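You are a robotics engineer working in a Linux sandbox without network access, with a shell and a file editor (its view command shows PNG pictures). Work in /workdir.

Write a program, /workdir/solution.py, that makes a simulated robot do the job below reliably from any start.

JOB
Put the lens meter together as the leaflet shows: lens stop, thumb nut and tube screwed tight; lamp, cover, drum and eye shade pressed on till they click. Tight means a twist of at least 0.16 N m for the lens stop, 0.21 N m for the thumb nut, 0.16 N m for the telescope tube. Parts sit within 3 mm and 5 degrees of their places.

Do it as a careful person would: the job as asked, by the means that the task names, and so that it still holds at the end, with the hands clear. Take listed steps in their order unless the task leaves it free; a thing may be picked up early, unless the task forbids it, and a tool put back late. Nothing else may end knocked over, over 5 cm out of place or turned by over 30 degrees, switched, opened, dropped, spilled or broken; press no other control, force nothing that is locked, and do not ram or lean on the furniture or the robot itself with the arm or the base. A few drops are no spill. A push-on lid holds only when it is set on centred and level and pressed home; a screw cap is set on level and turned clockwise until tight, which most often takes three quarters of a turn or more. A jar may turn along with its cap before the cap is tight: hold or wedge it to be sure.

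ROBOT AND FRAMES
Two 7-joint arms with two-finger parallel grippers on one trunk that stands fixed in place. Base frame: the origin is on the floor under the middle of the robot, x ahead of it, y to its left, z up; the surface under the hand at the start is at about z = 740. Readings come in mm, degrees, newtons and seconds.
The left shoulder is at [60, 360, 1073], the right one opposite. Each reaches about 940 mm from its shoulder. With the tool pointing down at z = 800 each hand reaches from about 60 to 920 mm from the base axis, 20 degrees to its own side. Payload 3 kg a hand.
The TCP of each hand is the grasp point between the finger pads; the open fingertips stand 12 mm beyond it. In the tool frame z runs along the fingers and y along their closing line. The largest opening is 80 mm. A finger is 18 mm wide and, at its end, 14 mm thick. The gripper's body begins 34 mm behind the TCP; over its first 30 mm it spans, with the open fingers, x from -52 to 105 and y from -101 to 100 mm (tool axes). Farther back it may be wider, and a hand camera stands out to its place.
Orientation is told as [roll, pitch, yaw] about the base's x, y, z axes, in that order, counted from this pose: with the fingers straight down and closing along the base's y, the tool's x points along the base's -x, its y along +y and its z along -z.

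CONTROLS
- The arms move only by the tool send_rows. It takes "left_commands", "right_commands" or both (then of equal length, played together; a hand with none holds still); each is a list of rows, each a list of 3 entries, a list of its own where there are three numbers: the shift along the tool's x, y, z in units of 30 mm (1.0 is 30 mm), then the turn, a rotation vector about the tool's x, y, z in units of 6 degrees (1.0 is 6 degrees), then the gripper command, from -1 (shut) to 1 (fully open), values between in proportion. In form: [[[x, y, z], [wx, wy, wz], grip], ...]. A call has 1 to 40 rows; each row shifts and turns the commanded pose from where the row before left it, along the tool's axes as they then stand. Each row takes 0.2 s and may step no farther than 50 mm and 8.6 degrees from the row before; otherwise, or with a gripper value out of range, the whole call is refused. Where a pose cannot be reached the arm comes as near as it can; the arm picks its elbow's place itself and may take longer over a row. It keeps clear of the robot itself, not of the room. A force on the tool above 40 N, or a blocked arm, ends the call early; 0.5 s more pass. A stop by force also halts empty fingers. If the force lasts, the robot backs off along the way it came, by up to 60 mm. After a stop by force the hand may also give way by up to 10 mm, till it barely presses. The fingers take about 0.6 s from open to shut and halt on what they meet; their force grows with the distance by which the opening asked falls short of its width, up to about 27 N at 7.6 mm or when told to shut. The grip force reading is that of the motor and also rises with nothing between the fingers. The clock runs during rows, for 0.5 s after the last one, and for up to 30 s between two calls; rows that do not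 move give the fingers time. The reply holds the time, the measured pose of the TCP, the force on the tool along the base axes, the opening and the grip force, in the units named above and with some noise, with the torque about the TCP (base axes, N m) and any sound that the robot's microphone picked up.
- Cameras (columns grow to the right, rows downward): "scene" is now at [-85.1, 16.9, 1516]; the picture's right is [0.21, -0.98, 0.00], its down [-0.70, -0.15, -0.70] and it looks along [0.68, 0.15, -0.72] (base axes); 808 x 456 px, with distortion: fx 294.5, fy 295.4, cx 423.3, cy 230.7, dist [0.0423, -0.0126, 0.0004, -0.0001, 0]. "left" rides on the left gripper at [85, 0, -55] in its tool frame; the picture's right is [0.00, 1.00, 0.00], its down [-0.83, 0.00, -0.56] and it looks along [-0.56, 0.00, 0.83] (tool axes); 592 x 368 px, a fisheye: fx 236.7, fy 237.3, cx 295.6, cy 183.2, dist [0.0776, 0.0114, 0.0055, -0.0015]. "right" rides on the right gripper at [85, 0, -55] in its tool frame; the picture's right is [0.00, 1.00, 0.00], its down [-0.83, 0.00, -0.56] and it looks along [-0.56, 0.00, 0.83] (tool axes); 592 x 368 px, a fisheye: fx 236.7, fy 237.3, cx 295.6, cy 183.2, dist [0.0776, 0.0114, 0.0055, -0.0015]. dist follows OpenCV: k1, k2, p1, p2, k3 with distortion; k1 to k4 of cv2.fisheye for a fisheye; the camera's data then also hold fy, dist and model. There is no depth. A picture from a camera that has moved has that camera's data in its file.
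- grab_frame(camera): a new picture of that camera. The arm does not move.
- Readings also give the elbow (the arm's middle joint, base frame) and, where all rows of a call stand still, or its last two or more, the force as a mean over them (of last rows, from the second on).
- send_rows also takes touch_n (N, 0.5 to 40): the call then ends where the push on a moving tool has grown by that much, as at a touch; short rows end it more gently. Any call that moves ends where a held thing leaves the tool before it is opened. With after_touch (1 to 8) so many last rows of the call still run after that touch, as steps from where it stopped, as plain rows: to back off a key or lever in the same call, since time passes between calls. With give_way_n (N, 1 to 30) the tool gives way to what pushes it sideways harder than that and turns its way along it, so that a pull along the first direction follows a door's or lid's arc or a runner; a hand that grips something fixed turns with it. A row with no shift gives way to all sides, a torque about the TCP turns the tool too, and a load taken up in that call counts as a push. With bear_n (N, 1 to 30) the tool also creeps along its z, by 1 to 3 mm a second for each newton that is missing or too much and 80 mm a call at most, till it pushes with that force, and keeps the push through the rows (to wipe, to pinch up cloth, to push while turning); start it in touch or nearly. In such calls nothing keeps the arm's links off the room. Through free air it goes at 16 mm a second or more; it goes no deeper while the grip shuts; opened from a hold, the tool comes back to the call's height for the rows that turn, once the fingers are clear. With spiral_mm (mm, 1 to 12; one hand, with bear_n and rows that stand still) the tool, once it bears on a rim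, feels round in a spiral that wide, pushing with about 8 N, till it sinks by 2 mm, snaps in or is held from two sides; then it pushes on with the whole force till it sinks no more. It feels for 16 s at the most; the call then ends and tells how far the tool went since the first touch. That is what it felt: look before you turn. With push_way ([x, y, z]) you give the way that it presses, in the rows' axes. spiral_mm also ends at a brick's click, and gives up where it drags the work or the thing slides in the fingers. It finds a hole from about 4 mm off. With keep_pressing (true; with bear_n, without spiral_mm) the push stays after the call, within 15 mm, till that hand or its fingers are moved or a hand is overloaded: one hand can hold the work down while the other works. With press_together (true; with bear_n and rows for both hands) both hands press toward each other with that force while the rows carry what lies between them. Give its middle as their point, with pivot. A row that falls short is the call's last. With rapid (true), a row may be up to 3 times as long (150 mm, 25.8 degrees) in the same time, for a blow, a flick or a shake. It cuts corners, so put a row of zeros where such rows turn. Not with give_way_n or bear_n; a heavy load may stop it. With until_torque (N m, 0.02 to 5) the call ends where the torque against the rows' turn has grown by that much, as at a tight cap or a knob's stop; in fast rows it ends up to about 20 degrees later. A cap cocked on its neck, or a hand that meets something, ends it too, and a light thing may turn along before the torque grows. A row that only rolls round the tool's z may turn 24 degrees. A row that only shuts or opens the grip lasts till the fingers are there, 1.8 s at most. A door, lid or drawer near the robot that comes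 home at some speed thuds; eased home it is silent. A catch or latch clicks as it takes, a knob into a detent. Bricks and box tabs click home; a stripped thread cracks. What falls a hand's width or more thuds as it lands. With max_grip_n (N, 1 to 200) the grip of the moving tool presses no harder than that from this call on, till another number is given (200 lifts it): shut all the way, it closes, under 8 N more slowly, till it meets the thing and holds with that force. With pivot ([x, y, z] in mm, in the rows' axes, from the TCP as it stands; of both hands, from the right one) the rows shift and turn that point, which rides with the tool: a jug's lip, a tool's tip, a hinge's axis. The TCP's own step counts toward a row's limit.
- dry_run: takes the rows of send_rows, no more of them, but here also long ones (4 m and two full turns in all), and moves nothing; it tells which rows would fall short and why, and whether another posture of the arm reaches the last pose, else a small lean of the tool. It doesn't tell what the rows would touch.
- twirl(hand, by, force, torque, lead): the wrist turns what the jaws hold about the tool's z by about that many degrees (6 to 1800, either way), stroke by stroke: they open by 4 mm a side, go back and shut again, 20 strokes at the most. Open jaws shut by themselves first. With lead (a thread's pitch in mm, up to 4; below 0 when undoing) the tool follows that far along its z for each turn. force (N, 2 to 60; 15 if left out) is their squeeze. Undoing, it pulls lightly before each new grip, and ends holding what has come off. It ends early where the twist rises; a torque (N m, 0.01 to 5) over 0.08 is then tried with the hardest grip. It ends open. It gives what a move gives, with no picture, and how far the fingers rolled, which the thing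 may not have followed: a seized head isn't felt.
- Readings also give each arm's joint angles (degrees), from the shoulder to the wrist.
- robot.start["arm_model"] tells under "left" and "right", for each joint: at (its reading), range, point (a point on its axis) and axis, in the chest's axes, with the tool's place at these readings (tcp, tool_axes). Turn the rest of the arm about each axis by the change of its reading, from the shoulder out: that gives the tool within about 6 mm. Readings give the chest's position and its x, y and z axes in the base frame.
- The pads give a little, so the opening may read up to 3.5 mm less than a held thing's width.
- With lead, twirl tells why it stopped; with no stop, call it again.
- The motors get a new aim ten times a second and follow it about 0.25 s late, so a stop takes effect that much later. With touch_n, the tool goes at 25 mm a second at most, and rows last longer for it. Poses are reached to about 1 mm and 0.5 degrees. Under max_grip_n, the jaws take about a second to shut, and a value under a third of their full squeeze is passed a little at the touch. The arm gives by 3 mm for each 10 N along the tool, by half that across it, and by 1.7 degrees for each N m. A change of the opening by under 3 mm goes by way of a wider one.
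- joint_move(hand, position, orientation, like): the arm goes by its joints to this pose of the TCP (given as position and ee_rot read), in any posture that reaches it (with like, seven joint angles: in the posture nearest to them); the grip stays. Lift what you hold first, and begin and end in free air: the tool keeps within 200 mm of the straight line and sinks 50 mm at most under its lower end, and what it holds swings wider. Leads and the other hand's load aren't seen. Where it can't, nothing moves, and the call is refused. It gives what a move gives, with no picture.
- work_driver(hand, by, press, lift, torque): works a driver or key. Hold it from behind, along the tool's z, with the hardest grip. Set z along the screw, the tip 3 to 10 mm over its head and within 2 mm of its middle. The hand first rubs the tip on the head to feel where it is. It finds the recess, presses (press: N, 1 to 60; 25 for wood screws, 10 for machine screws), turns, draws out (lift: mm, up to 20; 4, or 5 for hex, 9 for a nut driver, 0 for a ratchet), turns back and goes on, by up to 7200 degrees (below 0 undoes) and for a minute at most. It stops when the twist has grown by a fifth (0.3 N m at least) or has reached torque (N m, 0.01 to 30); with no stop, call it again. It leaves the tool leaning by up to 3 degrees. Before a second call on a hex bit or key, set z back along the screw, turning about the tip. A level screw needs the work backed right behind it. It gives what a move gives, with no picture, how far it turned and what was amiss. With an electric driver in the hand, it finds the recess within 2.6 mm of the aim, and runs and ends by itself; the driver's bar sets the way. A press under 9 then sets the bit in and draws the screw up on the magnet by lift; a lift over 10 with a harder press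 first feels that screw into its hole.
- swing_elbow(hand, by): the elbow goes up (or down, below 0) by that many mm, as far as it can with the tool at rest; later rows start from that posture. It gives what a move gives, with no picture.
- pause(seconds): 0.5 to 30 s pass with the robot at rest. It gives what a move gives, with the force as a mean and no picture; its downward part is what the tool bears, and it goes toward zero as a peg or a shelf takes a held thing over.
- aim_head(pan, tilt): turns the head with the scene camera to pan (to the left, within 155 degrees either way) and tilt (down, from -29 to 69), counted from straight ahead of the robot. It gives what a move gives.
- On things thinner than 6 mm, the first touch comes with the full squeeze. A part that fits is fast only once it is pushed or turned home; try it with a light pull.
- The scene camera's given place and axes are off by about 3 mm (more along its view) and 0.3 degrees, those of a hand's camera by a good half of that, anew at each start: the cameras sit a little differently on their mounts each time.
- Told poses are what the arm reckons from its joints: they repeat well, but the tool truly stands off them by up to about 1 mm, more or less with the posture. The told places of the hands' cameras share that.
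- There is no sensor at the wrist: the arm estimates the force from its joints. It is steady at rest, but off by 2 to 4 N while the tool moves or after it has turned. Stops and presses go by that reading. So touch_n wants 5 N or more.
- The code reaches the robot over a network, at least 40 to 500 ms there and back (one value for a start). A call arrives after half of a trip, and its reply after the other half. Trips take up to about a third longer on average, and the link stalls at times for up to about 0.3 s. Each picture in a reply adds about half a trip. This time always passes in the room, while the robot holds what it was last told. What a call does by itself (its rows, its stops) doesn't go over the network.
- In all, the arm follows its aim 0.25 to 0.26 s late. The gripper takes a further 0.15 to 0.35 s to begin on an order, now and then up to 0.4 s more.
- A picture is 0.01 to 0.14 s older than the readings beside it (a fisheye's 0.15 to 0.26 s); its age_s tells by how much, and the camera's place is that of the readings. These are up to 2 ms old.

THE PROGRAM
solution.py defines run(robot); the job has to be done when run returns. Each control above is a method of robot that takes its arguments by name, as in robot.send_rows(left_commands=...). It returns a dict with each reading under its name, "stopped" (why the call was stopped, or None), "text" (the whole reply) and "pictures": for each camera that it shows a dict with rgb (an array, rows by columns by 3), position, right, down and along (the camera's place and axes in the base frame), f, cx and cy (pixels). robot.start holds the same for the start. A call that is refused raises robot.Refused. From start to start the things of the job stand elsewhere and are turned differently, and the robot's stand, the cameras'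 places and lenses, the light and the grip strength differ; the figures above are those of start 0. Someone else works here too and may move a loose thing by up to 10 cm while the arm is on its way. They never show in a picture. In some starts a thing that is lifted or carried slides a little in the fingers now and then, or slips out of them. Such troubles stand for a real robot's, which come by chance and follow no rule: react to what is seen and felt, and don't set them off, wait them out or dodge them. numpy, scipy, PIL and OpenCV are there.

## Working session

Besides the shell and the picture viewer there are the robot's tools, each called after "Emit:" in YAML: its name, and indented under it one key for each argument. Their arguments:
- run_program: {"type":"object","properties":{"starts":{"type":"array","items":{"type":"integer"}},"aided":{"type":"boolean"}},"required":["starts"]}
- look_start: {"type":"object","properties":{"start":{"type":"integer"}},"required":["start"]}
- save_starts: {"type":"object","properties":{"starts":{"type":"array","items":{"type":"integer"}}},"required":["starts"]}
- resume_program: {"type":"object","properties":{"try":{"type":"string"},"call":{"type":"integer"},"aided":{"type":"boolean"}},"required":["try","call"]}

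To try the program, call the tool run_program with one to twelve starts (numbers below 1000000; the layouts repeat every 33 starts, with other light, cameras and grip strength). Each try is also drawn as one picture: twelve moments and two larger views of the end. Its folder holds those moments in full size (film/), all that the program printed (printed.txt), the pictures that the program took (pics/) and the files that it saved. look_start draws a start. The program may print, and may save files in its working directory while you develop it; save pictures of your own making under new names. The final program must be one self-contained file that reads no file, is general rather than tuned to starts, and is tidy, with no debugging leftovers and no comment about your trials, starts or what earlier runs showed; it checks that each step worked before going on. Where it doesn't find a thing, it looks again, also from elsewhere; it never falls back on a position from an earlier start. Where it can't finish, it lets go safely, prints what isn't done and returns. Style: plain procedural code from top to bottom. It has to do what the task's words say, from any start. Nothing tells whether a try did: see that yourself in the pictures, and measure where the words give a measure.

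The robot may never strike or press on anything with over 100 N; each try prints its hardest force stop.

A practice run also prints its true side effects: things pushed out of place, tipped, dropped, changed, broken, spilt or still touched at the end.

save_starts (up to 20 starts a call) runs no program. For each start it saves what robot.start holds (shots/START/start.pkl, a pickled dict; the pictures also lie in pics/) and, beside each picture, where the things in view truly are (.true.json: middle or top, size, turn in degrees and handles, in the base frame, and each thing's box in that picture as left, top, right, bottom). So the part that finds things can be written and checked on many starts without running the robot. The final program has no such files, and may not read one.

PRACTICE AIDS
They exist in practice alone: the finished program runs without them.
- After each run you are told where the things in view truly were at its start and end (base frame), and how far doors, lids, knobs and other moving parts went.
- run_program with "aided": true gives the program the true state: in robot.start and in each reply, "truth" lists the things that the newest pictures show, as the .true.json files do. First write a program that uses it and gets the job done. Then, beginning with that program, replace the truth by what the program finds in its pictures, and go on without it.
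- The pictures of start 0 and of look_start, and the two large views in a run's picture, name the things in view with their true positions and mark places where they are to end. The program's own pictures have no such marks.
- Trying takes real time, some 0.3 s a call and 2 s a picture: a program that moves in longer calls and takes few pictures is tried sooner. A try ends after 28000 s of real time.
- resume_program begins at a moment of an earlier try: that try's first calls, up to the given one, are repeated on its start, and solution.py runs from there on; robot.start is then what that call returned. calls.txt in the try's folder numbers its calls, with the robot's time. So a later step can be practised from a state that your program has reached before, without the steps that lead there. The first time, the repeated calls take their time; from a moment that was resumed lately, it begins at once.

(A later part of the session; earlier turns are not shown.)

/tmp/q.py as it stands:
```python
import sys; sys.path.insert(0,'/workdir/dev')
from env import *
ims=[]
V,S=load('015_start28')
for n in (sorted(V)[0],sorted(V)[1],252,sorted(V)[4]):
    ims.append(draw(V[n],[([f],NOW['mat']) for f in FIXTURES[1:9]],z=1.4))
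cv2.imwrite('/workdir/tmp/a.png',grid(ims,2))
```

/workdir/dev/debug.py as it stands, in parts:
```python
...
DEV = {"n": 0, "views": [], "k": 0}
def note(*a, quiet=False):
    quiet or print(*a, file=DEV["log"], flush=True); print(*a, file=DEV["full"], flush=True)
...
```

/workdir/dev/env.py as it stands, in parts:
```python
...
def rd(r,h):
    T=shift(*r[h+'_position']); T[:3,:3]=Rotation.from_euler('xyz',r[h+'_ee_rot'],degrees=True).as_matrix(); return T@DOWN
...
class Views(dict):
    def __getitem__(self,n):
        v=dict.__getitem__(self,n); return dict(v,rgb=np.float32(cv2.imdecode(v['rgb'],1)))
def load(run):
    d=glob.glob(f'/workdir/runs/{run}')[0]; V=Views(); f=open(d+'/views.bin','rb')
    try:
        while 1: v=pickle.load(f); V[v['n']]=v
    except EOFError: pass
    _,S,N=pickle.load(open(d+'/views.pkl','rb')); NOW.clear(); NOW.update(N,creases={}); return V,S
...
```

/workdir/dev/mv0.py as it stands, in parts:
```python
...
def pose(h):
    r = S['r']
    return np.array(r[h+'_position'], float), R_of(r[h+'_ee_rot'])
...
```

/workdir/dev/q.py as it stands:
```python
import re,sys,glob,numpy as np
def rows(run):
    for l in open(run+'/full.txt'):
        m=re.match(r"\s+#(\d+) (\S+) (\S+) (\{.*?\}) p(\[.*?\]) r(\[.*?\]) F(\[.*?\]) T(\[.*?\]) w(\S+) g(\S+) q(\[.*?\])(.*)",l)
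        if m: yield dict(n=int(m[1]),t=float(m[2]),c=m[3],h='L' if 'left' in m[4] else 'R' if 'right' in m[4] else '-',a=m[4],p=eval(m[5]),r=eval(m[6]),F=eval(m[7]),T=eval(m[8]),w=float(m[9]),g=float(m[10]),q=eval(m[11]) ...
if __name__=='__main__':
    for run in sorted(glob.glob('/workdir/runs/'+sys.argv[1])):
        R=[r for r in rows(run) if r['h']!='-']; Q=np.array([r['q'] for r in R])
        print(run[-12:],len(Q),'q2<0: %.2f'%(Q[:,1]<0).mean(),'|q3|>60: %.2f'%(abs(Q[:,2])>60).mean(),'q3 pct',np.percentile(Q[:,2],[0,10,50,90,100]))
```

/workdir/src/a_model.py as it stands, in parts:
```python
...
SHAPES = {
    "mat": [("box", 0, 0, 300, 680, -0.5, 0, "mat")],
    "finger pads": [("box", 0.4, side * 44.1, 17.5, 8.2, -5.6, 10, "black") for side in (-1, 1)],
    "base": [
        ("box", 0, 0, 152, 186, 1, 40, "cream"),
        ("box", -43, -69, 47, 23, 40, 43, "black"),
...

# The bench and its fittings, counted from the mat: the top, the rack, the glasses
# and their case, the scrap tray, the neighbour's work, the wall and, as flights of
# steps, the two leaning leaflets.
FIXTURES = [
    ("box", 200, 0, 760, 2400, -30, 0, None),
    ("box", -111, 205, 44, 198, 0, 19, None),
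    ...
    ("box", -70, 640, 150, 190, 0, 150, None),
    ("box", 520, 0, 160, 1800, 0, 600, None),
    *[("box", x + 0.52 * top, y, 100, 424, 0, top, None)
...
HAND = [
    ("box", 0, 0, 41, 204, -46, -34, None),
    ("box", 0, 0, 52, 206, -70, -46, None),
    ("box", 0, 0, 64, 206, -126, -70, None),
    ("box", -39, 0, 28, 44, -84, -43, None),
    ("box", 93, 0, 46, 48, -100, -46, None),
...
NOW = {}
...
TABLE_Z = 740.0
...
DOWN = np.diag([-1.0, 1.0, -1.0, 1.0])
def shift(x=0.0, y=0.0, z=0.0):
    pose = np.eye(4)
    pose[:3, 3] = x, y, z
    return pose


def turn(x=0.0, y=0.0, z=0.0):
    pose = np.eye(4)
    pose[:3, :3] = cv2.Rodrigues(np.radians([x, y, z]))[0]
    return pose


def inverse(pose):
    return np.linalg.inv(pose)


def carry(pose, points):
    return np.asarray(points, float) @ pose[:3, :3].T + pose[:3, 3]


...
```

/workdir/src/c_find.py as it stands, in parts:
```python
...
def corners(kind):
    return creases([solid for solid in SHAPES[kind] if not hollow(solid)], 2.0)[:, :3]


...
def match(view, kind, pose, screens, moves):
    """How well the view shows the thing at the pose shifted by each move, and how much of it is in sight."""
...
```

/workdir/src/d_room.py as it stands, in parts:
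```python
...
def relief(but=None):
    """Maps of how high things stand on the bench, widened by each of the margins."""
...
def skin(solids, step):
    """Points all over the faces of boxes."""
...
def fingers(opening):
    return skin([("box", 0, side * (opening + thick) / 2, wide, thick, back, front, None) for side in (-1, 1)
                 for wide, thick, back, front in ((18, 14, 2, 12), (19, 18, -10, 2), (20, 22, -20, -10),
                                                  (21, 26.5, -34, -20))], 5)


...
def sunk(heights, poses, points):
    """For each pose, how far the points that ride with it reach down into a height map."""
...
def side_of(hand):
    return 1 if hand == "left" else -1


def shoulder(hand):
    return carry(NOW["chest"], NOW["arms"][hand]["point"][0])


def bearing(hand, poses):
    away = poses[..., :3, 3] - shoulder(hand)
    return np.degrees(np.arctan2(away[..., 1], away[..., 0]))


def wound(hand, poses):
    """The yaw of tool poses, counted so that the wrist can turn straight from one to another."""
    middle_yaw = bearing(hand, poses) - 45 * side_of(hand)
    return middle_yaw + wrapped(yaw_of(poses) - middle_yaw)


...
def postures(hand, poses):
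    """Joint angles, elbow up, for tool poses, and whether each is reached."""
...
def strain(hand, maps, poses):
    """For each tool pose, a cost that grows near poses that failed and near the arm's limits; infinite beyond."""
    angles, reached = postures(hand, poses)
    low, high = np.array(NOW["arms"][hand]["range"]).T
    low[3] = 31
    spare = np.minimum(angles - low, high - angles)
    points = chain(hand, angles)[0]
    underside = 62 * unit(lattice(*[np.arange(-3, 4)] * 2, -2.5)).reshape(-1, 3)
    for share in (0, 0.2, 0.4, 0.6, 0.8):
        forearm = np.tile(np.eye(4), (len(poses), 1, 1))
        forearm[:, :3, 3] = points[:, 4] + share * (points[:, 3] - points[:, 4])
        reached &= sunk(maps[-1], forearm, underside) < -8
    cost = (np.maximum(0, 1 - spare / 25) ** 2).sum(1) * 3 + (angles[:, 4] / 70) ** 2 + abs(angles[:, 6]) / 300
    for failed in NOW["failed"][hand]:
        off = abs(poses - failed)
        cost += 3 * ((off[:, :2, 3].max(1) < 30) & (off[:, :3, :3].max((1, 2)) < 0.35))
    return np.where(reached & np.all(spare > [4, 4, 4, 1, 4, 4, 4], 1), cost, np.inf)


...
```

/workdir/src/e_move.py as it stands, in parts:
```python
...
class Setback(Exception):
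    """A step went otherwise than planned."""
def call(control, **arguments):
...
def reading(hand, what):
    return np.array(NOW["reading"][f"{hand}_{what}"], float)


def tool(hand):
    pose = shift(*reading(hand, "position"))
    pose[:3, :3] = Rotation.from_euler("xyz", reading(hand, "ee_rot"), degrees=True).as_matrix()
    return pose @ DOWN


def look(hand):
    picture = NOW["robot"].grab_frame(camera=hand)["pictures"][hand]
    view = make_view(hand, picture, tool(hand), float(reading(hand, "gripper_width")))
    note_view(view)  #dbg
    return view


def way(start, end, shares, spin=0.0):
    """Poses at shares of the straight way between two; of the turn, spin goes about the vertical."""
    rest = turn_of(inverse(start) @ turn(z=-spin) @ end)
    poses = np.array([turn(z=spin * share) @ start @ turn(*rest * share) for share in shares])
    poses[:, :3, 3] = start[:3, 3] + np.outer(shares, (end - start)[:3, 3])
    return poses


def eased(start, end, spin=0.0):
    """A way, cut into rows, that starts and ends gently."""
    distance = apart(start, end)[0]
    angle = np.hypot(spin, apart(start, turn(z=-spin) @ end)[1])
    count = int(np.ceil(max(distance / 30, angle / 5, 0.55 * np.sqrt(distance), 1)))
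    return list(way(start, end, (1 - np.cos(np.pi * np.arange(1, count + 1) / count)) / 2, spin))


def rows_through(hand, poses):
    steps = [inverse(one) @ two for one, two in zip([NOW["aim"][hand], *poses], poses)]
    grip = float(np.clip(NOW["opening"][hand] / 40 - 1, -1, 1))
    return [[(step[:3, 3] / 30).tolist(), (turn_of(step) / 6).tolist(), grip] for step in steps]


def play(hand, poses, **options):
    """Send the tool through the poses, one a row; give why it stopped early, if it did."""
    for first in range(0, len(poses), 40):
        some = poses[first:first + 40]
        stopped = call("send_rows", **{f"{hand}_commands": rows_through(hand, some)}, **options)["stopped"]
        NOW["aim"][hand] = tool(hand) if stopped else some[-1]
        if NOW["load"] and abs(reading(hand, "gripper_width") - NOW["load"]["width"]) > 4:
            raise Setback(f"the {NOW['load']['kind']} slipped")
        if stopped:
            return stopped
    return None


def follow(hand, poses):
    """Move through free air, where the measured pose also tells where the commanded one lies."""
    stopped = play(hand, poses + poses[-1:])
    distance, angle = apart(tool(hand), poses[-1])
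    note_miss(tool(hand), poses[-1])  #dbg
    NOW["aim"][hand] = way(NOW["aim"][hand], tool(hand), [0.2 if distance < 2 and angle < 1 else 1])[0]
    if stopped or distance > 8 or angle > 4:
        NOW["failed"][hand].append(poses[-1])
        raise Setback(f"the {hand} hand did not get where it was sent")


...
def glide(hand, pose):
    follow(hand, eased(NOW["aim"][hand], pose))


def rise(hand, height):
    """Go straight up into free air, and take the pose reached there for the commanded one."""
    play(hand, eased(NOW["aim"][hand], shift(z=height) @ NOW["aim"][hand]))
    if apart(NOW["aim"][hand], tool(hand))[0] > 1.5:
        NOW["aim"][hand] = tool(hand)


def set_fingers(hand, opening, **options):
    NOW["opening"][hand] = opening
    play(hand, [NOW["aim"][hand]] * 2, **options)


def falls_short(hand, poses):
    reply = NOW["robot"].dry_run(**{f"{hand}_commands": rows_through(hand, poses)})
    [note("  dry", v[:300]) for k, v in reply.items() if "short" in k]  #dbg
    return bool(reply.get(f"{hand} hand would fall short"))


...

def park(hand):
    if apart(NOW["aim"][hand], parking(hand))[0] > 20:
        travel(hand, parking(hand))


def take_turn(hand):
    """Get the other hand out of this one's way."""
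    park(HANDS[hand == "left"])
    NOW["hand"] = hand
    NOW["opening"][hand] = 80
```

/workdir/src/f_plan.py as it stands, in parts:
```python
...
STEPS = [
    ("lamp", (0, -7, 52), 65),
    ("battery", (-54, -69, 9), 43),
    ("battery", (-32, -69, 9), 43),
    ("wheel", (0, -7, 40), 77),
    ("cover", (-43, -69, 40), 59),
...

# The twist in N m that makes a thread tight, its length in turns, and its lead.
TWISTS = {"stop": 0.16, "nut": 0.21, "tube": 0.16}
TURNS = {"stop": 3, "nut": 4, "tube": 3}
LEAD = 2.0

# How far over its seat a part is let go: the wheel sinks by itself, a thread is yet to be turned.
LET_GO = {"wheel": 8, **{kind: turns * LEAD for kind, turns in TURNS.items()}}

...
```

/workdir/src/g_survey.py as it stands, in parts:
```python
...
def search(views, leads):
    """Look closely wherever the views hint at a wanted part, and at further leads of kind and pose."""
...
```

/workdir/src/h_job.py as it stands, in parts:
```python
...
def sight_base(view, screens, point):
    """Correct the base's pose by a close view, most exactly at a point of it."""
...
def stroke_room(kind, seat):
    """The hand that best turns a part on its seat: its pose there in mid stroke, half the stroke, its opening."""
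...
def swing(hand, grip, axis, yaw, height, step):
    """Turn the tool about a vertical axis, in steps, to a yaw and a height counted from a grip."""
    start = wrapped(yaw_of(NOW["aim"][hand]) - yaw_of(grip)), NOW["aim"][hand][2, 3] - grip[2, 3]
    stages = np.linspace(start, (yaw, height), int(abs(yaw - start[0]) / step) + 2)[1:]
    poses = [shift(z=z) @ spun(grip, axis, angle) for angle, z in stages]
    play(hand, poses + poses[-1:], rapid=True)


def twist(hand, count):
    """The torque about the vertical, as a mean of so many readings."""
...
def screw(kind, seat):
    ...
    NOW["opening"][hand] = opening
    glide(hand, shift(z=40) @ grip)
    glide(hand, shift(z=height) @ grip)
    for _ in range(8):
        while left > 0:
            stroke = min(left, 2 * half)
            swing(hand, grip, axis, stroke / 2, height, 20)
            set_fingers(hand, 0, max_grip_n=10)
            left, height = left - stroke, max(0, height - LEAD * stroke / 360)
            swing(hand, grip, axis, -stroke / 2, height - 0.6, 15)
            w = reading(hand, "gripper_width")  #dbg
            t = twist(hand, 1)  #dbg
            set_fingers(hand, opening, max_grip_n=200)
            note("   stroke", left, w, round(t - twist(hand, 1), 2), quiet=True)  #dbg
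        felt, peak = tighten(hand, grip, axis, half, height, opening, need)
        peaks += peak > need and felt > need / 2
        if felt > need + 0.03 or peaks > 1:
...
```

```bash
cd /workdir && cat > dev/ins.py <<'E'
import re,sys,glob,collections
D=collections.defaultdict(list)
for run in sorted(sum([glob.glob('/workdir/runs/'+a) for a in sys.argv[1:]],[])):
    cur=None
    for l in open(run+'/log.txt'):
        m=re.match(r"(\w+) #\d+ t=\S+ (\w+) pitch \S+->(\S+)",l)
        if m: cur=[run.split('start')[1]+'/'+m[3].replace('-0','0')+':']; D[m[1]].append(cur); continue
        m=re.match(r"  (down|spiral|press|tamp) \[(.*)\]",l)
        if m and cur is not None: cur.append(m[1][0]+m[2].split()[-1][:4].rstrip('.'))
        if cur is not None and "'heard'" in l: cur.append(re.search(r"'heard': '([^']*)",l)[1][:4].upper())
for k,v in D.items(): print(k,' | '.join(' '.join(c) for c in v if len(c)>1))
E
python dev/ins.py '016*'; cd dev; python - <<'E'
from env import *
from q import rows
for s in (30,21):
    V,S=load(f'016_start{s}')
    for r in rows(f'/workdir/runs/016_start{s}'):
        if np.linalg.norm(r['F'])>15 and r['p'][2]>950 or 'passed its limit' in r['s']:
            T=rd({'_position':r['p'],'_ee_rot':r['r']},''); P=carry(inverse(NOW['mat'])@T,skin(HAND,7)); print(s,r['n'],r['p'],r['r'],r['F'],P[P[:,0].argmax()],r['s'][60:150])
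E
```

```text
lamp 0/32: SNAP d0.94 | 1/-16: SNAP d0.29 | 10/8: SNAP d0.26 | 11/8: SNAP d0.51 | 14/16: SNAP d0.91 | 21/8: d0.65 p0.35 p0.35 p0.35 d0.63 p0.63 p0.63 SNAP p0.63 | 29/8: d2.4 SNAP p0.2 | 30/8: SNAP d0.6 | 5/8: SNAP d0.5 | 6/8: d12.8 SNAP s0.02 | 8/8: SNAP d0.29 | 9/-66: d12.5 s0.41 p0.41 p0.31 d12.4 s0.43 p0.43 p0.23 | 9/-66: d13.0 s1.66 p1.46 p1.26 d13.2 s1.03 p0.93 p0.83
battery 0/0: d-0.3 | 0/0: d-0.5 | 1/0: d-0.2 | 1/0: d-0.8 | 10/0: d-0.4 | 11/0: d-0.1 | 11/0: d-0.3 | 14/0: d0.1 | 14/0: d0.52 | 21/0: d0.02 | 29/0: d-0.4 | 29/0: d-0.2 | 30/0: d-0.0 | 30/0: d0.52 | 5/0: d-0.3 | 5/0: d-0.2 | 6/0: d-0.7 | 6/0: d34.1 s-0.3 | 8/0: d-0.2 | 8/0: d-0.9
wheel 0/16: d-0.6 | 1/16: d0.12 | 11/16: d-0.5 | 29/16: d-0.1 | 30/16: d0.5 | 5/16: d-0.2 | 6/16: d-0.3 | 8/16: d0.76
cover 0/0: SNAP d-0.1 | 1/-8: SNAP d0.2 | 11/0: SNAP d0.15 | 29/0: SNAP d-0.0 | 30/0: d3.1 SNAP p0 | 5/0: SNAP d-0.0 | 6/-16: SNAP d-0.3 | 8/-16: SNAP d-0.0
drum 0/16: SNAP d0.93 | 1/16: SNAP d0.91 | 11/0: d3.77 SNAP p0.87 | 29/16: SNAP d1.72 | 30/16: d11.2 SNAP s1.09 | 5/16: SNAP d1.37 | 6/-24: SNAP d-0.0 | 8/16: SNAP d1.01
stop 0/8: d-0.5 | 1/8: d-0.3 | 11/8: d0.02 | 29/8: d0.2 | 30/8: d0.32 | 5/8: d0.06 | 6/-8: d-0.7 | 8/8: d5.52 s-0.1
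table 0/16: d-0.3 | 1/16: d0.2 | 11/-8: d-0.1 | 29/8: d1.25 | 30/0: d0.91 | 5/16: d0.42 | 6/-8: d0.28 | 8/16: d0.34
pad 0/8: d0.59 | 1/-16: d0.16 | 11/8: d0.27 | 29/8: d3.64 s0.04 | 30/8: d0.55 | 5/8: d0.07 | 6/8: d3.94 s0.04 | 8/0: d0.53
arm 0/0: d0.31 | 1/0: d0.39 | 11/0: d-0.0 | 29/0: d0.05 | 30/0: d2.59 s2.49 s1.89 | 5/0: d-0.2 | 6/0: d-0.3 | 8/0: d-0.0
pin 0/0: d-0.0 | 0/0: d-1.4 | 0/0: d-2.0 | 1/0: d-0.3 | 1/8: d-0.9 | 1/8: d-2.2 | 11/0: d-0.7 | 29/0: d0.14 | 29/0: d-0.9 | 29/-8: d-2.1 | 30/0: d0.77 | 30/0: THUD | 30/0: d-0.9 | 30/-82: d17.3 s14.2 s13.3 d16.5 s12.7 s12.7 | 30/-82: d-2.6 | 5/0: d-0.0 | 5/0: d-1.2 | 5/0: d9.31 s-3.0 | 6/0: d-0.0 | 6/0: d-1.6 | 6/24: d-1.8 | 8/0: d-0.3 | 8/0: d-2.2 | 8/8: d8.19 s-2.8
bridge 0/0: d0.96 | 1/0: d7.31 s7.21 s7.61 | 1/0: d0.58 | 29/0: d0.57 | 30/0: d0.82 | 5/0: d0.75 | 6/0: d0.75 | 8/0: d0.19
nut 0/8: d0.47 | 1/0: d-0.2 | 29/0: d0.08 | 30/0: d-0.2 | 5/0: d-0.0 | 6/0: d0.4 | 8/0: d-0.0
tube 1/0: d-1.2 | 29/0: d-0.2 | 30/0: d-0.4 | 5/0: d-0.4 | 6/0: d-0.7 | 8/0: d-0.3
eyepiece 1/0: d-0.0 | 29/0: d0.32 | 30/0: d0.68 | 5/0: d0.23 | 6/0: d0.16 | 8/0: d14.2 s1.32
shade 1/0: SNAP d-0.2 | 29/0: SNAP d-0.1 | 30/0: SNAP d0.2 | 5/0: SNAP d0.14 POP THUD | 6/0: SNAP d-0.3 | 8/0: THUD
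30 155 [851.3, 301.2, 978.9] [1.9, 1.4, -106.4] [-12.3, 2.8, -0.5] [378.38 263.59 313.04]  its limit at 51 N (the readings are from after the stop); the commanded pose is now the m
30 156 [850.5, 301.4, 1012.4] [0.6, 1.1, -106.5] [-28.8, 1.1, -11.0] [379.28 263.55 344.08] 
30 158 [851.7, 301.8, 1009.6] [2.2, 1.5, -106.8] [-31.5, 2.0, -4.8] [378.37 263.43 344.31] its limit at 52 N (the readings are from after the stop); the commanded pose is now the me
30 159 [852.2, 301.8, 1009.4] [2.6, 1.7, -106.9] [-31.5, 2.6, -6.9] [378.29 263.13 344.92] its limit at 54 N (the readings are from after the stop); the commanded pose is now the me
30 161 [853.0, 288.2, 1008.7] [4.6, 2.1, -98.6] [-12.0, 0.8, 0.6] [376.49 258.95 323.73] its limit at 44 N (the readings are from after the stop); the commanded pose is now the me
30 164 [857.6, 283.0, 1047.9] [9.4, 1.7, -94.5] [-1.2, 1.2, -3.0] [375.91 256.31 358.69] its limit at 81 N (the readings are from after the stop); the commanded pose is now the me
30 165 [858.4, 283.6, 1051.8] [9.6, 1.9, -94.7] [-6.6, 1.8, -0.8] [376.56 256.4  362.99] its limit at 40 N (the readings are from after the stop); the commanded pose is now the me
21 33 [859.1, -168.9, 1049.7] [-10.1, -7.9, 85.6] [-20.7, -3.1, -3.3] [376.16  -2.34 363.39] t at 40 N (the readings are from after the stop); the commanded pose is now the measured o
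```

View /workdir/shots/11/pics/000_scene.png

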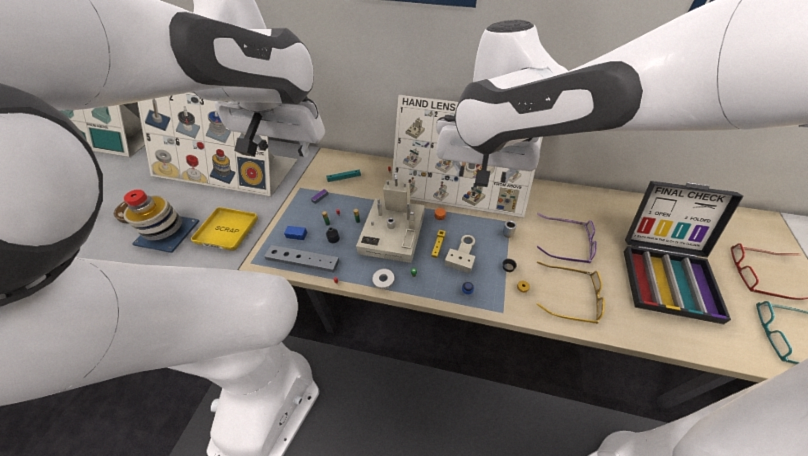

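```bash
cd /workdir/dev; cat > c.py <<'E'
"""c.py RUN a b : compact calls"""
from q import *
for r in rows(glob.glob('/workdir/runs/'+sys.argv[1])[0]):
    if int(sys.argv[2])<=r['n']<=int(sys.argv[3]):
        print(r['n'],r['t'],re.sub(r"[{}' ]|_commands|position.*","",r['a'])[:40],r['p'],r['r'],'F',r['F'],'T',r['T'],r['w'],r['g'],*([r['q']] if len(sys.argv)>4 else []),re.sub(r"stopped.*?hand\): |the commanded pose.*?(got|one)|the force on the tool changed by as much as was asked","~",r['s'])[:90])
E
grep -n "pop" ../runs/016*/log.txt | cut -c1-150; grep "^shade\|^eyep" ../runs/016_start5/log.txt; python c.py 016_start5 640 660 | tail -12; grep "^lamp" ../runs/016_start21/log.txt;  grep -A22 "^lamp" ../runs/016_start21/log.txt | grep "#"| head -3
```

```text
../runs/016_start5/log.txt:261:    #809  {'heard': 'pop'}
eyepiece #777 t=1389.5 right pitch 0->-0 yaw 10->27 w29.6 cost 0.1  
shade #794 t=1415.7 right pitch 0->-0 yaw 0->27 w38 cost 0.2  
649 1185.0 right:2,rapid:True [704.8, -63.4, 911.1] [0.0, -0.2, 15.8] F [2.0, 4.2, -1.0] T [0.05, 0.04, 0.24] 29.4 25.1   
650 1186.1 right:2,rapid:True [704.8, -63.4, 911.0] [0.0, -0.2, 13.0] F [-0.2, 4.4, -1.3] T [0.03, -0.14, 0.13] 29.4 24.3   
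651 1187.2 right:2,rapid:True [704.8, -63.4, 911.0] [0.0, -0.2, 9.8] F [1.3, 4.8, -1.8] T [-0.07, 0.07, 0.2] 29.4 25.0   
652 1188.3 right:2,rapid:True [704.8, -63.4, 911.0] [0.0, -0.2, 7.0] F [1.4, 3.5, -1.4] T [0.11, 0.1, 0.03] 29.4 25.4   
653 1189.5 right:2,rapid:True [704.8, -63.4, 911.0] [0.0, -0.2, 3.8] F [0.3, 2.1, -1.3] T [0.08, 0.19, 0.18] 29.4 25.2   
654 1190.7 seconds:0.5 [704.8, -63.3, 911.0] [0.0, -0.2, 3.8] F [-0.5, 1.0, -1.1] T [0.13, 0.13, 0.17] 29.4 25.4   
655 1191.9 seconds:0.5 [704.8, -63.3, 911.0] [0.0, -0.2, 3.8] F [-0.3, 1.0, -1.6] T [0.11, 0.14, 0.18] 29.4 25.3   
656 1193.7 right:2 [704.9, -63.6, 910.9] [0.0, -0.2, 3.8] F [0.5, 1.4, -1.3] T [-0.01, 0.08, 0.21] 37.4 0.1   
657 1194.9 seconds:0.5 [704.9, -63.6, 911.0] [0.0, -0.2, 3.8] F [0.9, 1.2, -0.8] T [0.02, 0.12, 0.22] 37.4 0.1   
658 1196.1 seconds:0.5 [704.9, -63.6, 911.0] [0.0, -0.2, 3.8] F [0.2, 0.9, -0.9] T [0.06, 0.05, 0.21] 37.4 0.2   
659 1198.2 right:7,rapid:True [704.7, -63.7, 911.0] [-0.1, -0.2, 106.8] F [0.1, -1.2, 1.3] T [0.19, -0.09, -0.09] 37.4 0.1   
660 1200.0 right:2,max_grip_n:10 [704.9, -63.5, 911.0] [-0.1, -0.2, 106.7] F [1.2, -1.0, 1.2] T [0.09, -0.03, -0.11] 29.5 8.6   
lamp #72 t=169.9 right pitch 8->8 yaw 40->-0 w16 cost 1.5  
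lamp #72 t=169.9 right pitch 8->8 yaw 40->-0 w16 cost 1.5  
    #86 touch; line 
    #87 touch; line 
```

```bash
cd /workdir/dev; python c.py 016_start5 806 812; python c.py 016_start21 85 104; grep -h -i "pop" ../runs/0{09,10,11,12,13,14,15}*/log.txt | cut -c1-200 | head
```

```text
807 1436.5 right:3 [627.6, -74.0, 946.7] [-0.2, -0.4, 26.9] F [-1.4, -0.7, 3.8] T [0.04, -0.19, 0.05] 33.8 24.4   
808 1438.6 right:7,touch_n:7 [627.1, -73.8, 937.6] [-0.1, -0.3, 26.9] F [-1.1, -1.2, 6.5] T [0.2, 0.44, 0.13] 33.8 24.6   {'heard': 'snap'}
809 1440.7 right:2 [627.0, -73.8, 937.7] [-0.2, -0.4, 26.9] F [0.9, 0.4, -1.4] T [-0.08, 0.18, 0.04] 41.9 0.0   {'heard': 'pop'}
810 1442.2 right:4 [627.2, -73.8, 972.7] [0.1, -0.1, 26.9] F [1.1, 0.2, -4.8] T [0.1, 0.07, -0.15] 41.9 0.2   {'heard': 'thud'}
85 210.7 right:3 [631.4, -147.6, 833.9] [0.0, -7.7, 0.3] F [0.9, 1.3, -0.6] T [-0.05, 0.11, -0.06] 14.6 41.7   
86 213.4 right:10,touch_n:7 [631.8, -147.6, 819.5] [-0.1, -7.7, 0.3] F [3.9, -0.7, 0.9] T [0.14, 0.08, -0.05] 14.6 42.1  ~~; ~ 
87 215.9 right:9,touch_n:16 [632.4, -147.4, 819.2] [0.0, -7.7, 0.3] F [4.2, 1.0, 0.0] T [-0.14, 0.14, 0.02] 14.6 42.1  ~~; ~ 
88 218.3 right:9,touch_n:16 [631.9, -147.3, 819.2] [0.0, -7.7, 0.2] F [0.9, 0.2, 1.3] T [0.05, 0.01, -0.04] 14.6 42.0  ~~; ~ 
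89 220.9 right:9,touch_n:16 [632.0, -147.3, 819.2] [0.0, -7.6, 0.3] F [0.8, 0.1, -0.2] T [0.01, 0.06, 0.09] 14.6 42.0  ~~; ~ 
90 221.8 right:1,touch_n:30 [631.9, -147.6, 820.2] [0.0, -7.7, 0.3] F [0.5, -0.2, 0.6] T [-0.02, 0.06, -0.17] 14.6 42.2   
91 225.2 right:13,touch_n:6 [632.1, -147.6, 825.4] [0.0, -7.7, 0.3] F [0.0, 0.2, 0.6] T [0.01, -0.04, 0.04] 14.6 41.6   
92 226.5 right:3 [631.7, -147.8, 844.6] [-0.1, -7.7, 0.3] F [-0.9, 0.8, 0.5] T [-0.09, -0.19, -0.01] 14.6 41.9   
93 227.7 right:2 [631.7, -147.5, 844.5] [-0.1, -7.7, -0.2] F [-1.8, 0.6, -0.4] T [-0.1, -0.32, -0.05] 14.6 42.3   
95 229.5 right:3 [631.5, -147.4, 834.6] [0.0, -7.7, -0.2] F [-0.7, 0.3, 0.5] T [-0.14, -0.2, 0.08] 14.6 42.2   
96 232.2 right:10,touch_n:7 [632.0, -147.4, 819.4] [-0.1, -7.6, -0.2] F [1.6, 0.2, -0.2] T [0.09, 0.29, -0.01] 14.6 41.7  ~~; ~ 
97 234.6 right:9,touch_n:16 [631.6, -147.4, 819.4] [-0.1, -7.7, -0.2] F [-1.6, -0.9, 1.3] T [0.03, -0.21, 0.1] 14.6 41.5  ~~; ~ 
98 236.9 right:9,touch_n:16 [631.6, -147.4, 819.4] [-0.1, -7.7, -0.2] F [-0.1, 0.5, 1.6] T [-0.01, -0.08, -0.08] 14.6 41.9  ~~; ~ 
99 239.2 right:9,touch_n:16 [632.1, -147.5, 819.4] [-0.1, -7.6, -0.2] F [1.3, -0.4, 2.9] T [-0.05, 0.18, 0.12] 14.6 42.2  ~~; ~ {'heard': 'snap'}
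100 240.5 right:2 [631.0, -147.3, 819.3] [-0.1, -7.6, -0.2] F [-0.3, 0.5, 0.0] T [0.04, 0.02, 0.0] 22.8 0.0   
101 242.1 right:4 [631.5, -148.0, 858.7] [-0.1, -7.6, -0.2] F [0.5, -0.1, 0.2] T [0.11, 0.16, -0.14] 22.8 0.1   
104 247.8 right:16 [430.0, 139.2, 887.8] [0.0, 0.1, 49.8] F [-1.8, 1.0, -1.8] T [-0.11, -0.08, 0.07] 79.9 0.1   
    #41  {"left joints allow a turn about the tool's z of": [280.0, -130.0], 'heard': 'pop'}
    #129  {"left joints allow a turn about the tool's z of": [230.0, -210.0], 'heard': 'pop'}
    #194  {'heard': 'pop', 'stops so far': '6, the hardest at 40 N'}
```

```bash
cd /workdir/runs; grep -A14 "^nut" 015_start3/log.txt | grep "twirl\|ramp\|grip" | cut -c1-700; cd ../dev; python - <<'E'
from env import *
for s in (30,6):
    V,S=load(f'016_start{s}')
    n=max(V); print([t for t in dict.__getitem__(V,n)['truth'] if 'nut' in t['name']][:1], len(dict.__getitem__(V,n)['truth']))
E
grep -h "tighten" ../runs/016_start{30,5,1}/log.txt | cut -c1-200 | head -30
```

```text
[] 16
[] 16
  tighten 0.41 [0.18 0.44] [31.3 31.3]
  tighten 0.04 [ 0.04 -0.04 -0.12 -0.06 -0.08 -0.07 -0.06 -0.11 -0.11 -0.13 -0.11 -0.09] [28.4 28.4 28.4 28.4 28.4 28.4 28.4 28.4 28.4 28.4 28.4 28.4]
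  tighten 0.04 [ 0.02  0.03  0.05  0.02 -0.02  0.    0.02  0.12  0.04  0.04 -0.01 -0.04] [29.4 29.4 29.4 29.4 29.4 29.4 29.4 29.4 29.4 29.4 29.4 29.4]
  tighten -0.01 [ 0.01  0.   -0.03  0.04  0.04  0.11  0.08  0.08  0.04  0.02  0.12  0.04] [28.1 28.1 28.1 28.1 28.1 28.1 28.1 28.1 28.1 28.1 28.1 28.1]
  tighten 0.11 [ 0.2   0.1   0.    0.04  0.02  0.01 -0.01 -0.05 -0.05  0.09  0.25  0.09] [28.9 28.9 29.2 29.2 29.2 29.2 28.9 28.6 28.1 28.1 28.1 28.1]
  tighten 0.17 [ 0.2   0.2   0.04  0.08  0.04  0.16  0.08  0.03 -0.   -0.02  0.02  0.14] [28.4 28.6 28.9 29.2 29.2 29.2 29.2 28.9 28.6 28.4 28.1 28.1]
  tighten 0.19 [ 0.22  0.19  0.21  0.15  0.14  0.17  0.13  0.1  -0.03 -0.04 -0.12  0.16] [28.1 28.6 28.9 28.9 29.2 29.2 29.2 28.9 28.9 28.6 28.1 28.1]
  tighten 0.4 [0.16 0.05 0.26 0.3  0.41] [32.1 31.6 31.3 31.3 31.6]
  tighten 0.53 [0.24 0.54] [31.8 31.9]
  tighten 0.02 [ 0.04 -0.03 -0.03  0.04  0.15  0.15  0.09  0.17  0.23  0.24  0.14  0.19] [29.2 29.2 29.2 29.2 29.2 29.2 29.2 29.2 29.2 29.2 29.2 29.2]
  tighten 0.04 [0.25 0.36 0.41] [29.2 29.2 29.2]
  tighten 0.02 [-0.03  0.03  0.05 -0.02 -0.03  0.04  0.08  0.02 -0.06  0.11  0.1   0.05] [28.2 28.2 28.2 28.2 28.2 28.2 28.2 28.2 28.2 28.2 28.2 28.2]
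  tighten -0.05 [-0.07 -0.02 -0.01  0.12  0.04 -0.05 -0.01  0.02  0.05 -0.08  0.23  0.16] [29.4 29.4 29.4 29.4 29.4 29.4 29.4 29.4 29.4 29.4 29.4 29.4]
  tighten -0.04 [-0.07 -0.07  0.   -0.11 -0.12 -0.15 -0.14  0.   -0.11 -0.04 -0.21 -0.06] [29.4 29.4 29.4 29.4 29.4 29.4 29.4 29.4 29.4 29.4 29.4 29.4]
  tighten -0.0 [ 0.06  0.09  0.12  0.05  0.02 -0.05 -0.07 -0.06 -0.03  0.07  0.03  0.02] [28.2 28.2 28.2 28.2 28.2 28.2 28.2 28.2 28.2 28.2 28.2 28.2]
  tighten 0.29 [ 0.25  0.27 -0.16 -0.08 -0.19 -0.08  0.32  0.31  0.45] [29.4 29.2 29.2 28.9 28.6 28.2 28.2 28.2 28.3]
  tighten 0.33 [0.32 0.54] [32.4 32.5]
  tighten 0.42 [0.27 0.37] [32.3 32.3]
  tighten -0.01 [ 0.01  0.02  0.02  0.05 -0.03  0.03  0.05 -0.04  0.05 -0.1  -0.05 -0.04] [29. 29. 29. 29. 29. 29. 29. 29. 29. 29. 29. 29.]
  tighten -0.12 [ 0.   -0.02 -0.11 -0.14 -0.04  0.01  0.   -0.02 -0.05 -0.08 -0.08 -0.07] [29.1 29.1 29.1 29.1 29.1 29.1 29.1 29.1 29.  29.1 29.  29. ]
  tighten -0.04 [-0.13 -0.11 -0.14 -0.16 -0.15 -0.1   0.07 -0.03  0.03  0.03  0.01 -0.02] [28.7 28.7 28.7 28.7 28.7 28.7 28.7 28.7 28.7 28.7 28.7 28.7]
  tighten 0.3 [0.26 0.4 ] [28.6 28.6]
  tighten 0.77 [0.79] [31.4]
```

```bash
cd /workdir/runs; grep -h "ramp" 015_start3/log.txt 015_start7/log.txt | cut -c1-620; grep -h "twirl" 015_start3/log.txt | cut -c1-330 | head -5; ls 016_start30; cat 016_start30/printed.txt | tail -5
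```

```text
   ramp 2:0.26/31.8/[-94.0, 18.0] 4:0.39/31.8/[-94.0, 17.0] 6:0.48/31.8/[-94.0, 16.0] 9:0.38/31.8/[-94.0, 16.0] 12:0.34/31.8/[-94.0, 16.0] 16:0.17/31.5/[-94.0, 16.0] 20:0.14/30.9/[-94.0, 16.0] 25:0.29/30.6/[-94.0, 16.0] 30:0.54/31.2/[-94.0, 16.0] 36:0.49/31.5/[-94.0, 16.0] 42:0.48/31.8/[-94.0, 16.0] 48:0.4/31.8/[-94.0, 16.0] 54:0.3/31.2/[-94.0, 16.0] 60:0.34/30.6/[-94.0, 16.0] open 0.14
   ramp 2:0.17/31.2/[-94.0] 4:0.26/31.2/[-94.0] 6:0.33/31.2/[-94.0] 9:0.47/31.5/[-94.0] 12:0.36/31.8/[-94.0] 16:0.33/32.1/[-94.0] 20:0.26/32.4/[-94.0] 25:0.22/32.7/[-94.0] 30:0.06/32.4/[-94.0] 36:-0.19/31.8/[-94.0] 42:0.15/31.2/[-94.0] 48:0.32/31.8/[-94.0] 54:0.45/32.4/[-94.0] 60:0.16/32.7/[-94.0] open -0.1
   ramp 2:0.28/30.7/[-91.0, 76.0] 4:0.43/30.7/[-91.0, 76.0] 6:0.58/30.7/[-91.0, 76.0] 9:0.72/30.7/[-91.0, 76.0] 12:0.72/30.7/[-91.0, 76.0] 16:0.69/31.0/[-91.0, 76.0] 20:0.72/31.0/[-91.0, 76.0] 25:0.51/30.2/[-91.0, 76.0] 30:0.5/29.6/[-91.0, 76.0] 36:0.66/29.3/[-92.0, 75.0] 42:0.18/26.1/[-93.0, 75.0] 48:0.39/23.5/[-93.0, 75.0] 54:0.23/0.0/[-93.0, 78.0] 60:0.25/0.0/[-93.0, 78.0] open 0.19
   ramp 2:0.02/7.2/[-93.0] 4:0.05/7.2/[-93.0] 6:0.1/7.2/[-93.0] 9:0.02/7.2/[-93.0] 12:-0.06/7.2/[-93.0] 16:0.0/7.2/[-93.0] 20:-0.03/7.2/[-93.0] 25:-0.01/7.2/[-93.0] 30:-0.07/7.2/[-93.0] 36:0.04/7.2/[-93.0] 42:-0.08/7.2/[-93.0] 48:-0.05/7.2/[-93.0] 54:-0.13/7.2/[-91.0] 60:-0.25/7.2/[-89.0] open -0.23
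   ramp 2:-0.03/0.0/[-89.0] 4:-0.07/0.0/[-89.0] 6:-0.05/0.0/[-89.0] 9:-0.01/0.0/[-89.0] 12:0.03/0.0/[-89.0] 16:0.02/0.0/[-89.0] 20:-0.17/0.0/[-89.0] 25:-0.07/0.0/[-89.0] 30:0.04/0.0/[-89.0] 36:-0.0/0.0/[-89.0] 42:-0.15/0.0/[-89.0] 48:-0.12/0.0/[-89.0] 54:-0.04/0.0/[-89.0] 60:-0.18/0.0/[-89.0] open -0.19
   twirl 80 341.1 [681.2 -15.3 904.6] -53.8 [(-94.0, 740.0)] ['fingers rolled: 80.0', 'strokes: 2']
   twirl 720 396.0 [680.8 -15.  906.9] -53.99877820935426 [(-94.0, 740.0)] ['fingers rolled: 720.0', 'strokes: 5']
   twirl 720 436.2 [681.3 -14.4 908.3] 44.19947640308523 [(-94.0, 740.0)] ['fingers rolled: 286.0', 'strokes: 4', 'stopped: the twist at the wrist rose to the torque asked for']
calls.txt
ck_107.pkl
ck_125.pkl
ck_131.pkl
ck_162.pkl
ck_19.pkl
ck_271.pkl
ck_288.pkl
ck_305.pkl
ck_326.pkl
ck_343.pkl
ck_357.pkl
ck_36.pkl
ck_402.pkl
ck_420.pkl
ck_467.pkl
ck_527.pkl
ck_55.pkl
ck_575.pkl
ck_592.pkl
ck_72.pkl
ck_811.pkl
ck_876.pkl
ck_89.pkl
ck_893.pkl
film
film.png
full.txt
log.txt
pics
printed.txt
solution.py
views.bin
views.pkl
Setback: the pin slipped.
Setback: the robot refused a move (it found no way there; nothing moved).
Setback: the robot refused a move (it found no way there; nothing moved).
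Setback: the pin did not go home.
All done.
```

```bash
cd /workdir && cp -r src tmp/src016 && python - <<'E'
import re
def sub(f,a,b,cnt=1):
    s=open(f).read(); assert a in s,(f,a); open(f,'w').write(s.replace(a,b,cnt))
sub('src/a_model.py','''# The bench and its fittings, counted from the mat: the top, the rack, the glasses
# and their case, the scrap tray, the neighbour's work, the wall and, as flights of
# steps, the two leaning leaflets.
FIXTURES = [''','''# The bench and its fittings, counted from the mat: the top, the rack, the glasses
# and their case, the scrap tray, the neighbour's work, the wall and, as flights of
# steps, the two leaning leaflets.
WALL = 362
FIXTURES = [''')
sub('src/a_model.py','("box", 520, 0, 160, 1800, 0, 600, None),','("box", WALL + 100, 0, 200, 2400, 0, 900, None),')
s=open('src/e_move.py').read()
i=s.index('def falls_short'); j=s.index('def park(')
s=s[:i]+'''def legs_through(hand, stops):
    """Legs of start, end and spin that lead by the stops, over all that stands there; none if the wall is too near."""
    heights, load = relief()[-1], NOW["load"]
    heights[heights > TABLE_Z + 500] = TABLE_Z
    points = np.vstack([skin(HAND, 12), fingers(80), fingers(20)])
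    if load:
        points = np.vstack([points, carry(load["held"], corners(load["kind"]))])
    legs, at = [], NOW["aim"][hand]
    for start, end in zip([at, *stops], stops):
        spin = wound(hand, end) - wound(hand, start)
        path = way(start, end, np.linspace(0, 1, 50), spin)
        behind = [carry(inverse(NOW["mat"]) @ pose, points)[:, 0].max() for pose in path]
        if max(behind) > max(WALL, behind[0]) + 2:
            return []
        level = (path[:, 2, 3] + sunk(heights, path, points)).max() + 18
        up, over = [shift(z=max(0, level - pose[2, 3])) @ pose for pose in (start, end)]
        legs, at = legs + [(at, up, 0), (up, over, spin)], over
    return legs + [(at, stops[-1], 0)]


def falls_short(hand, legs):
    poses = []
    for start, end, spin in legs:
        poses += list(way(start, end, np.linspace(0, 1, int(abs(spin) / 30) + 3)[1:], spin))
    reply = NOW["robot"].dry_run(**{f"{hand}_commands": rows_through(hand, poses)})
    [note("  dry", v[:200]) for k, v in reply.items() if "short" in k]  #dbg
    return bool(reply.get(f"{hand} hand would fall short"))


def along(legs):
    return [pose for leg in legs for pose in eased(*leg)]


def easy_pose(hand, heading, yaw, reach, height):
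    """The tool pointing down, so far out from the shoulder."""
    return shift(*shoulder(hand)[:2], height) @ turn(z=heading) @ shift(reach) @ turn(z=yaw - heading) @ DOWN


def drawn_in(hand, pose, reach, height):
    """An easy pose on the same side as this one, with about the same yaw."""
    heading = side_of(hand) * np.clip(side_of(hand) * bearing(hand, pose), -55, 75)
    middle_yaw = heading - 45 * side_of(hand)
    return easy_pose(hand, heading, np.clip(wound(hand, pose), middle_yaw - 145, middle_yaw + 145), reach, height)


def move_joints(hand, pose, like):
    turned = Rotation.from_matrix((pose @ DOWN)[:3, :3]).as_euler("xyz", degrees=True)
    call("joint_move", hand=hand, position=pose[:3, 3].tolist(), orientation=turned.tolist(), like=like.tolist())
    NOW["aim"][hand] = tool(hand)


def unwind(hand):
    """Bring the arm, high over the bench, back to its plain posture."""
    pose = drawn_in(hand, NOW["aim"][hand], 540, 1070)
    play(hand, along(legs_through(hand, [pose])))
    if tool(hand)[2, 3] > 1020:
        move_joints(hand, pose, postures(hand, pose[None])[0][0])


def travel(hand, goal):
    """Go up as far as needed, across and down to the goal; by way of easy poses where the straight way won't do."""
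    for attempt in range(2):
        if attempt or abs(reading(hand, "joint angles")[2]) > 80:
            unwind(hand)
        for stops in [], [drawn_in(hand, pose, 620, max(pose[2, 3], 860)) for pose in (NOW["aim"][hand], goal)]:
            legs = legs_through(hand, [*stops, goal])
            if legs and not falls_short(hand, legs):
                follow(hand, along(legs))
                return
    NOW["failed"][hand].append(goal)
    raise Setback(f"the {hand} hand finds no way")


def parking(hand):
    return easy_pose(hand, 50 * side_of(hand), 5 * side_of(hand), 620, 1040)


'''+s[j:]
s=s.replace('''    if stopped or distance > 8 or angle > 4:
        NOW["failed"]''','''    if stopped:
        play(hand, [shift(*np.clip(reading(hand, "wrist_force") / 2, -15, 15)) @ NOW["aim"][hand]])
    if stopped or distance > 8 or angle > 4:
        NOW["failed"]''')
open('src/e_move.py','w').write(s)
sub('src/d_room.py','''    for failed in NOW["failed"][hand]:''','''    cost += np.maximum(0, 20 - angles[:, 1]) / 20
    for failed in NOW["failed"][hand]:''')
sub('src/f_plan.py','TURNS = {"stop": 3, "nut": 4, "tube": 3}\nLEAD = 2.0','TURNS = {"stop": 3, "nut": 6, "tube": 3}')
sub('src/f_plan.py','makes a thread tight, its length in turns, and its lead.','makes a thread tight, and its length in turns.')
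sub('src/f_plan.py','{"wheel": 8, **{kind: turns * LEAD for kind, turns in TURNS.items()}}','{"wheel": 8, "stop": 6, "nut": 8, "tube": 6}')
sub('src/h_job.py','height - LEAD * stroke / 360','height - LET_GO[kind] / TURNS[kind] * stroke / 360')
E
cat > dev/x4.py <<'E'
STEPS[:] = [s for s in STEPS if s[0] in ("bridge", "nut")]
def screw(kind, seat):
    hand, grip, half, opening = stroke_room(kind, seat)
    take_turn(hand)
    travel(hand, NOW["base"] @ shift(*seat) @ shift(z=45) @ grip)
    sight_base(look(hand), [(SHAPES[kind], NOW["base"] @ shift(*seat) @ shift(z=LET_GO[kind]))], seat)
    grip, axis = NOW["base"] @ shift(*seat) @ grip, carry(NOW["base"], seat)
    height, left = LET_GO[kind], 360 * 7
    NOW["opening"][hand] = opening
    glide(hand, shift(z=40) @ grip)
    glide(hand, shift(z=height) @ grip)
    def pic(tag):
        set_fingers(hand, opening + 6, max_grip_n=200)
        swing(hand, grip, axis, half, height, 20)
        look(hand); note("PIC", DEV["n"], tag, [(t["name"][-4:], t["yaw"], t["foot_top_z"][0]) for t in DEV["truth"] if t["name"][-4:] in (" nut", "base", "idge")], len(DEV["truth"]))
    while left > 0:
        swing(hand, grip, axis, half, height, 20)
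        set_fingers(hand, 0, max_grip_n=10)
        w0 = reading(hand, "gripper_width")
        left, height = left - 2 * half, max(0, height - 8 / 6 * 2 * half / 360)
        swing(hand, grip, axis, -half, height - 0.6, 15)
        pic(f"light {2520 - left} {w0} {reading(hand, 'gripper_width')}")
    def slow(force):
        t0 = twist(hand, 2); set_fingers(hand, 0, max_grip_n=force); out = []
        for yaw in half - np.arange(3, 46, 3):
            swing(hand, grip, axis, yaw, 0, 20); out.append((round(twist(hand, 1) - t0, 2), float(reading(hand, "gripper_width"))))
        note("slow", force, reading(hand, "grip_force"), *np.array(out).T); pic(f"slow {force}")
    def fast(force, step):
        set_fingers(hand, 0, max_grip_n=force); swing(hand, grip, axis, half - 95, 0, step); pic(f"fast {force} {step}")
    slow(21); slow(21); fast(21, 8); fast(21, 8); fast(21, 24); fast(21, 24); fast(21, 24)
    slow(30); slow(30); slow(200); slow(200); fast(200, 24)
    r = call("twirl", hand=hand, by=200, force=30, torque=0.26, lead=1.3)
    note("   twirl", r["stopped"]); NOW["aim"][hand] = tool(hand); pic("twirl")
    set_fingers(hand, 0, max_grip_n=200)
    play(hand, [shift(1.5, 0, -4) @ NOW["aim"][hand]] * 3); note("pressed", DEV["n"], tool(hand)[:3, 3], reading(hand, "wrist_force"))
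    move_joints(hand, tool(hand), reading(hand, "joint angles")); note("synced", tool(hand)[:3, 3], reading(hand, "wrist_force"))
    set_fingers(hand, opening); note("opened", tool(hand)[:3, 3], reading(hand, "wrist_force"))
    rise(hand, 45); note("risen", tool(hand)[:3, 3], reading(hand, "wrist_force"))
    for k in range(3):
        try:
            travel(hand, easy_pose(hand, 0, 0, 640, 1060))
            call("swing_elbow", hand=hand, by=-40); NOW["aim"][hand] = tool(hand); note("elbow", reading(hand, "joint angles"), tool(hand)[:3, 3])
            for p in ((0, 0, 480), (25 * (-1) ** k, 0, 330), (-25 * (-1) ** k, 60, 330)): 
                play(hand, eased(NOW["aim"][hand], easy_pose(hand, *p, 1060))); note("q", reading(hand, "joint angles"))
                if abs(reading(hand, "joint angles")[2]) > 100: break
            unwind(hand); note("unwound", DEV["n"], reading(hand, "joint angles"), NOW["reading"]["clock"])
        except Setback as e: note("SB", e)
    return True
def on_seat(*a): return True
def final_look(): pass
E
python dev/build.py +x4.py; for s in 14 30 21 1 5; do echo $s $(grep -o " g[0-9.]* " runs/016_start$s/full.txt | sort -t g -k2 -n | tail -1); done
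```

```text
1906 lines
14 g45.5
30 g21.7
21 g42.4
1 g35.9
5 g25.7
```

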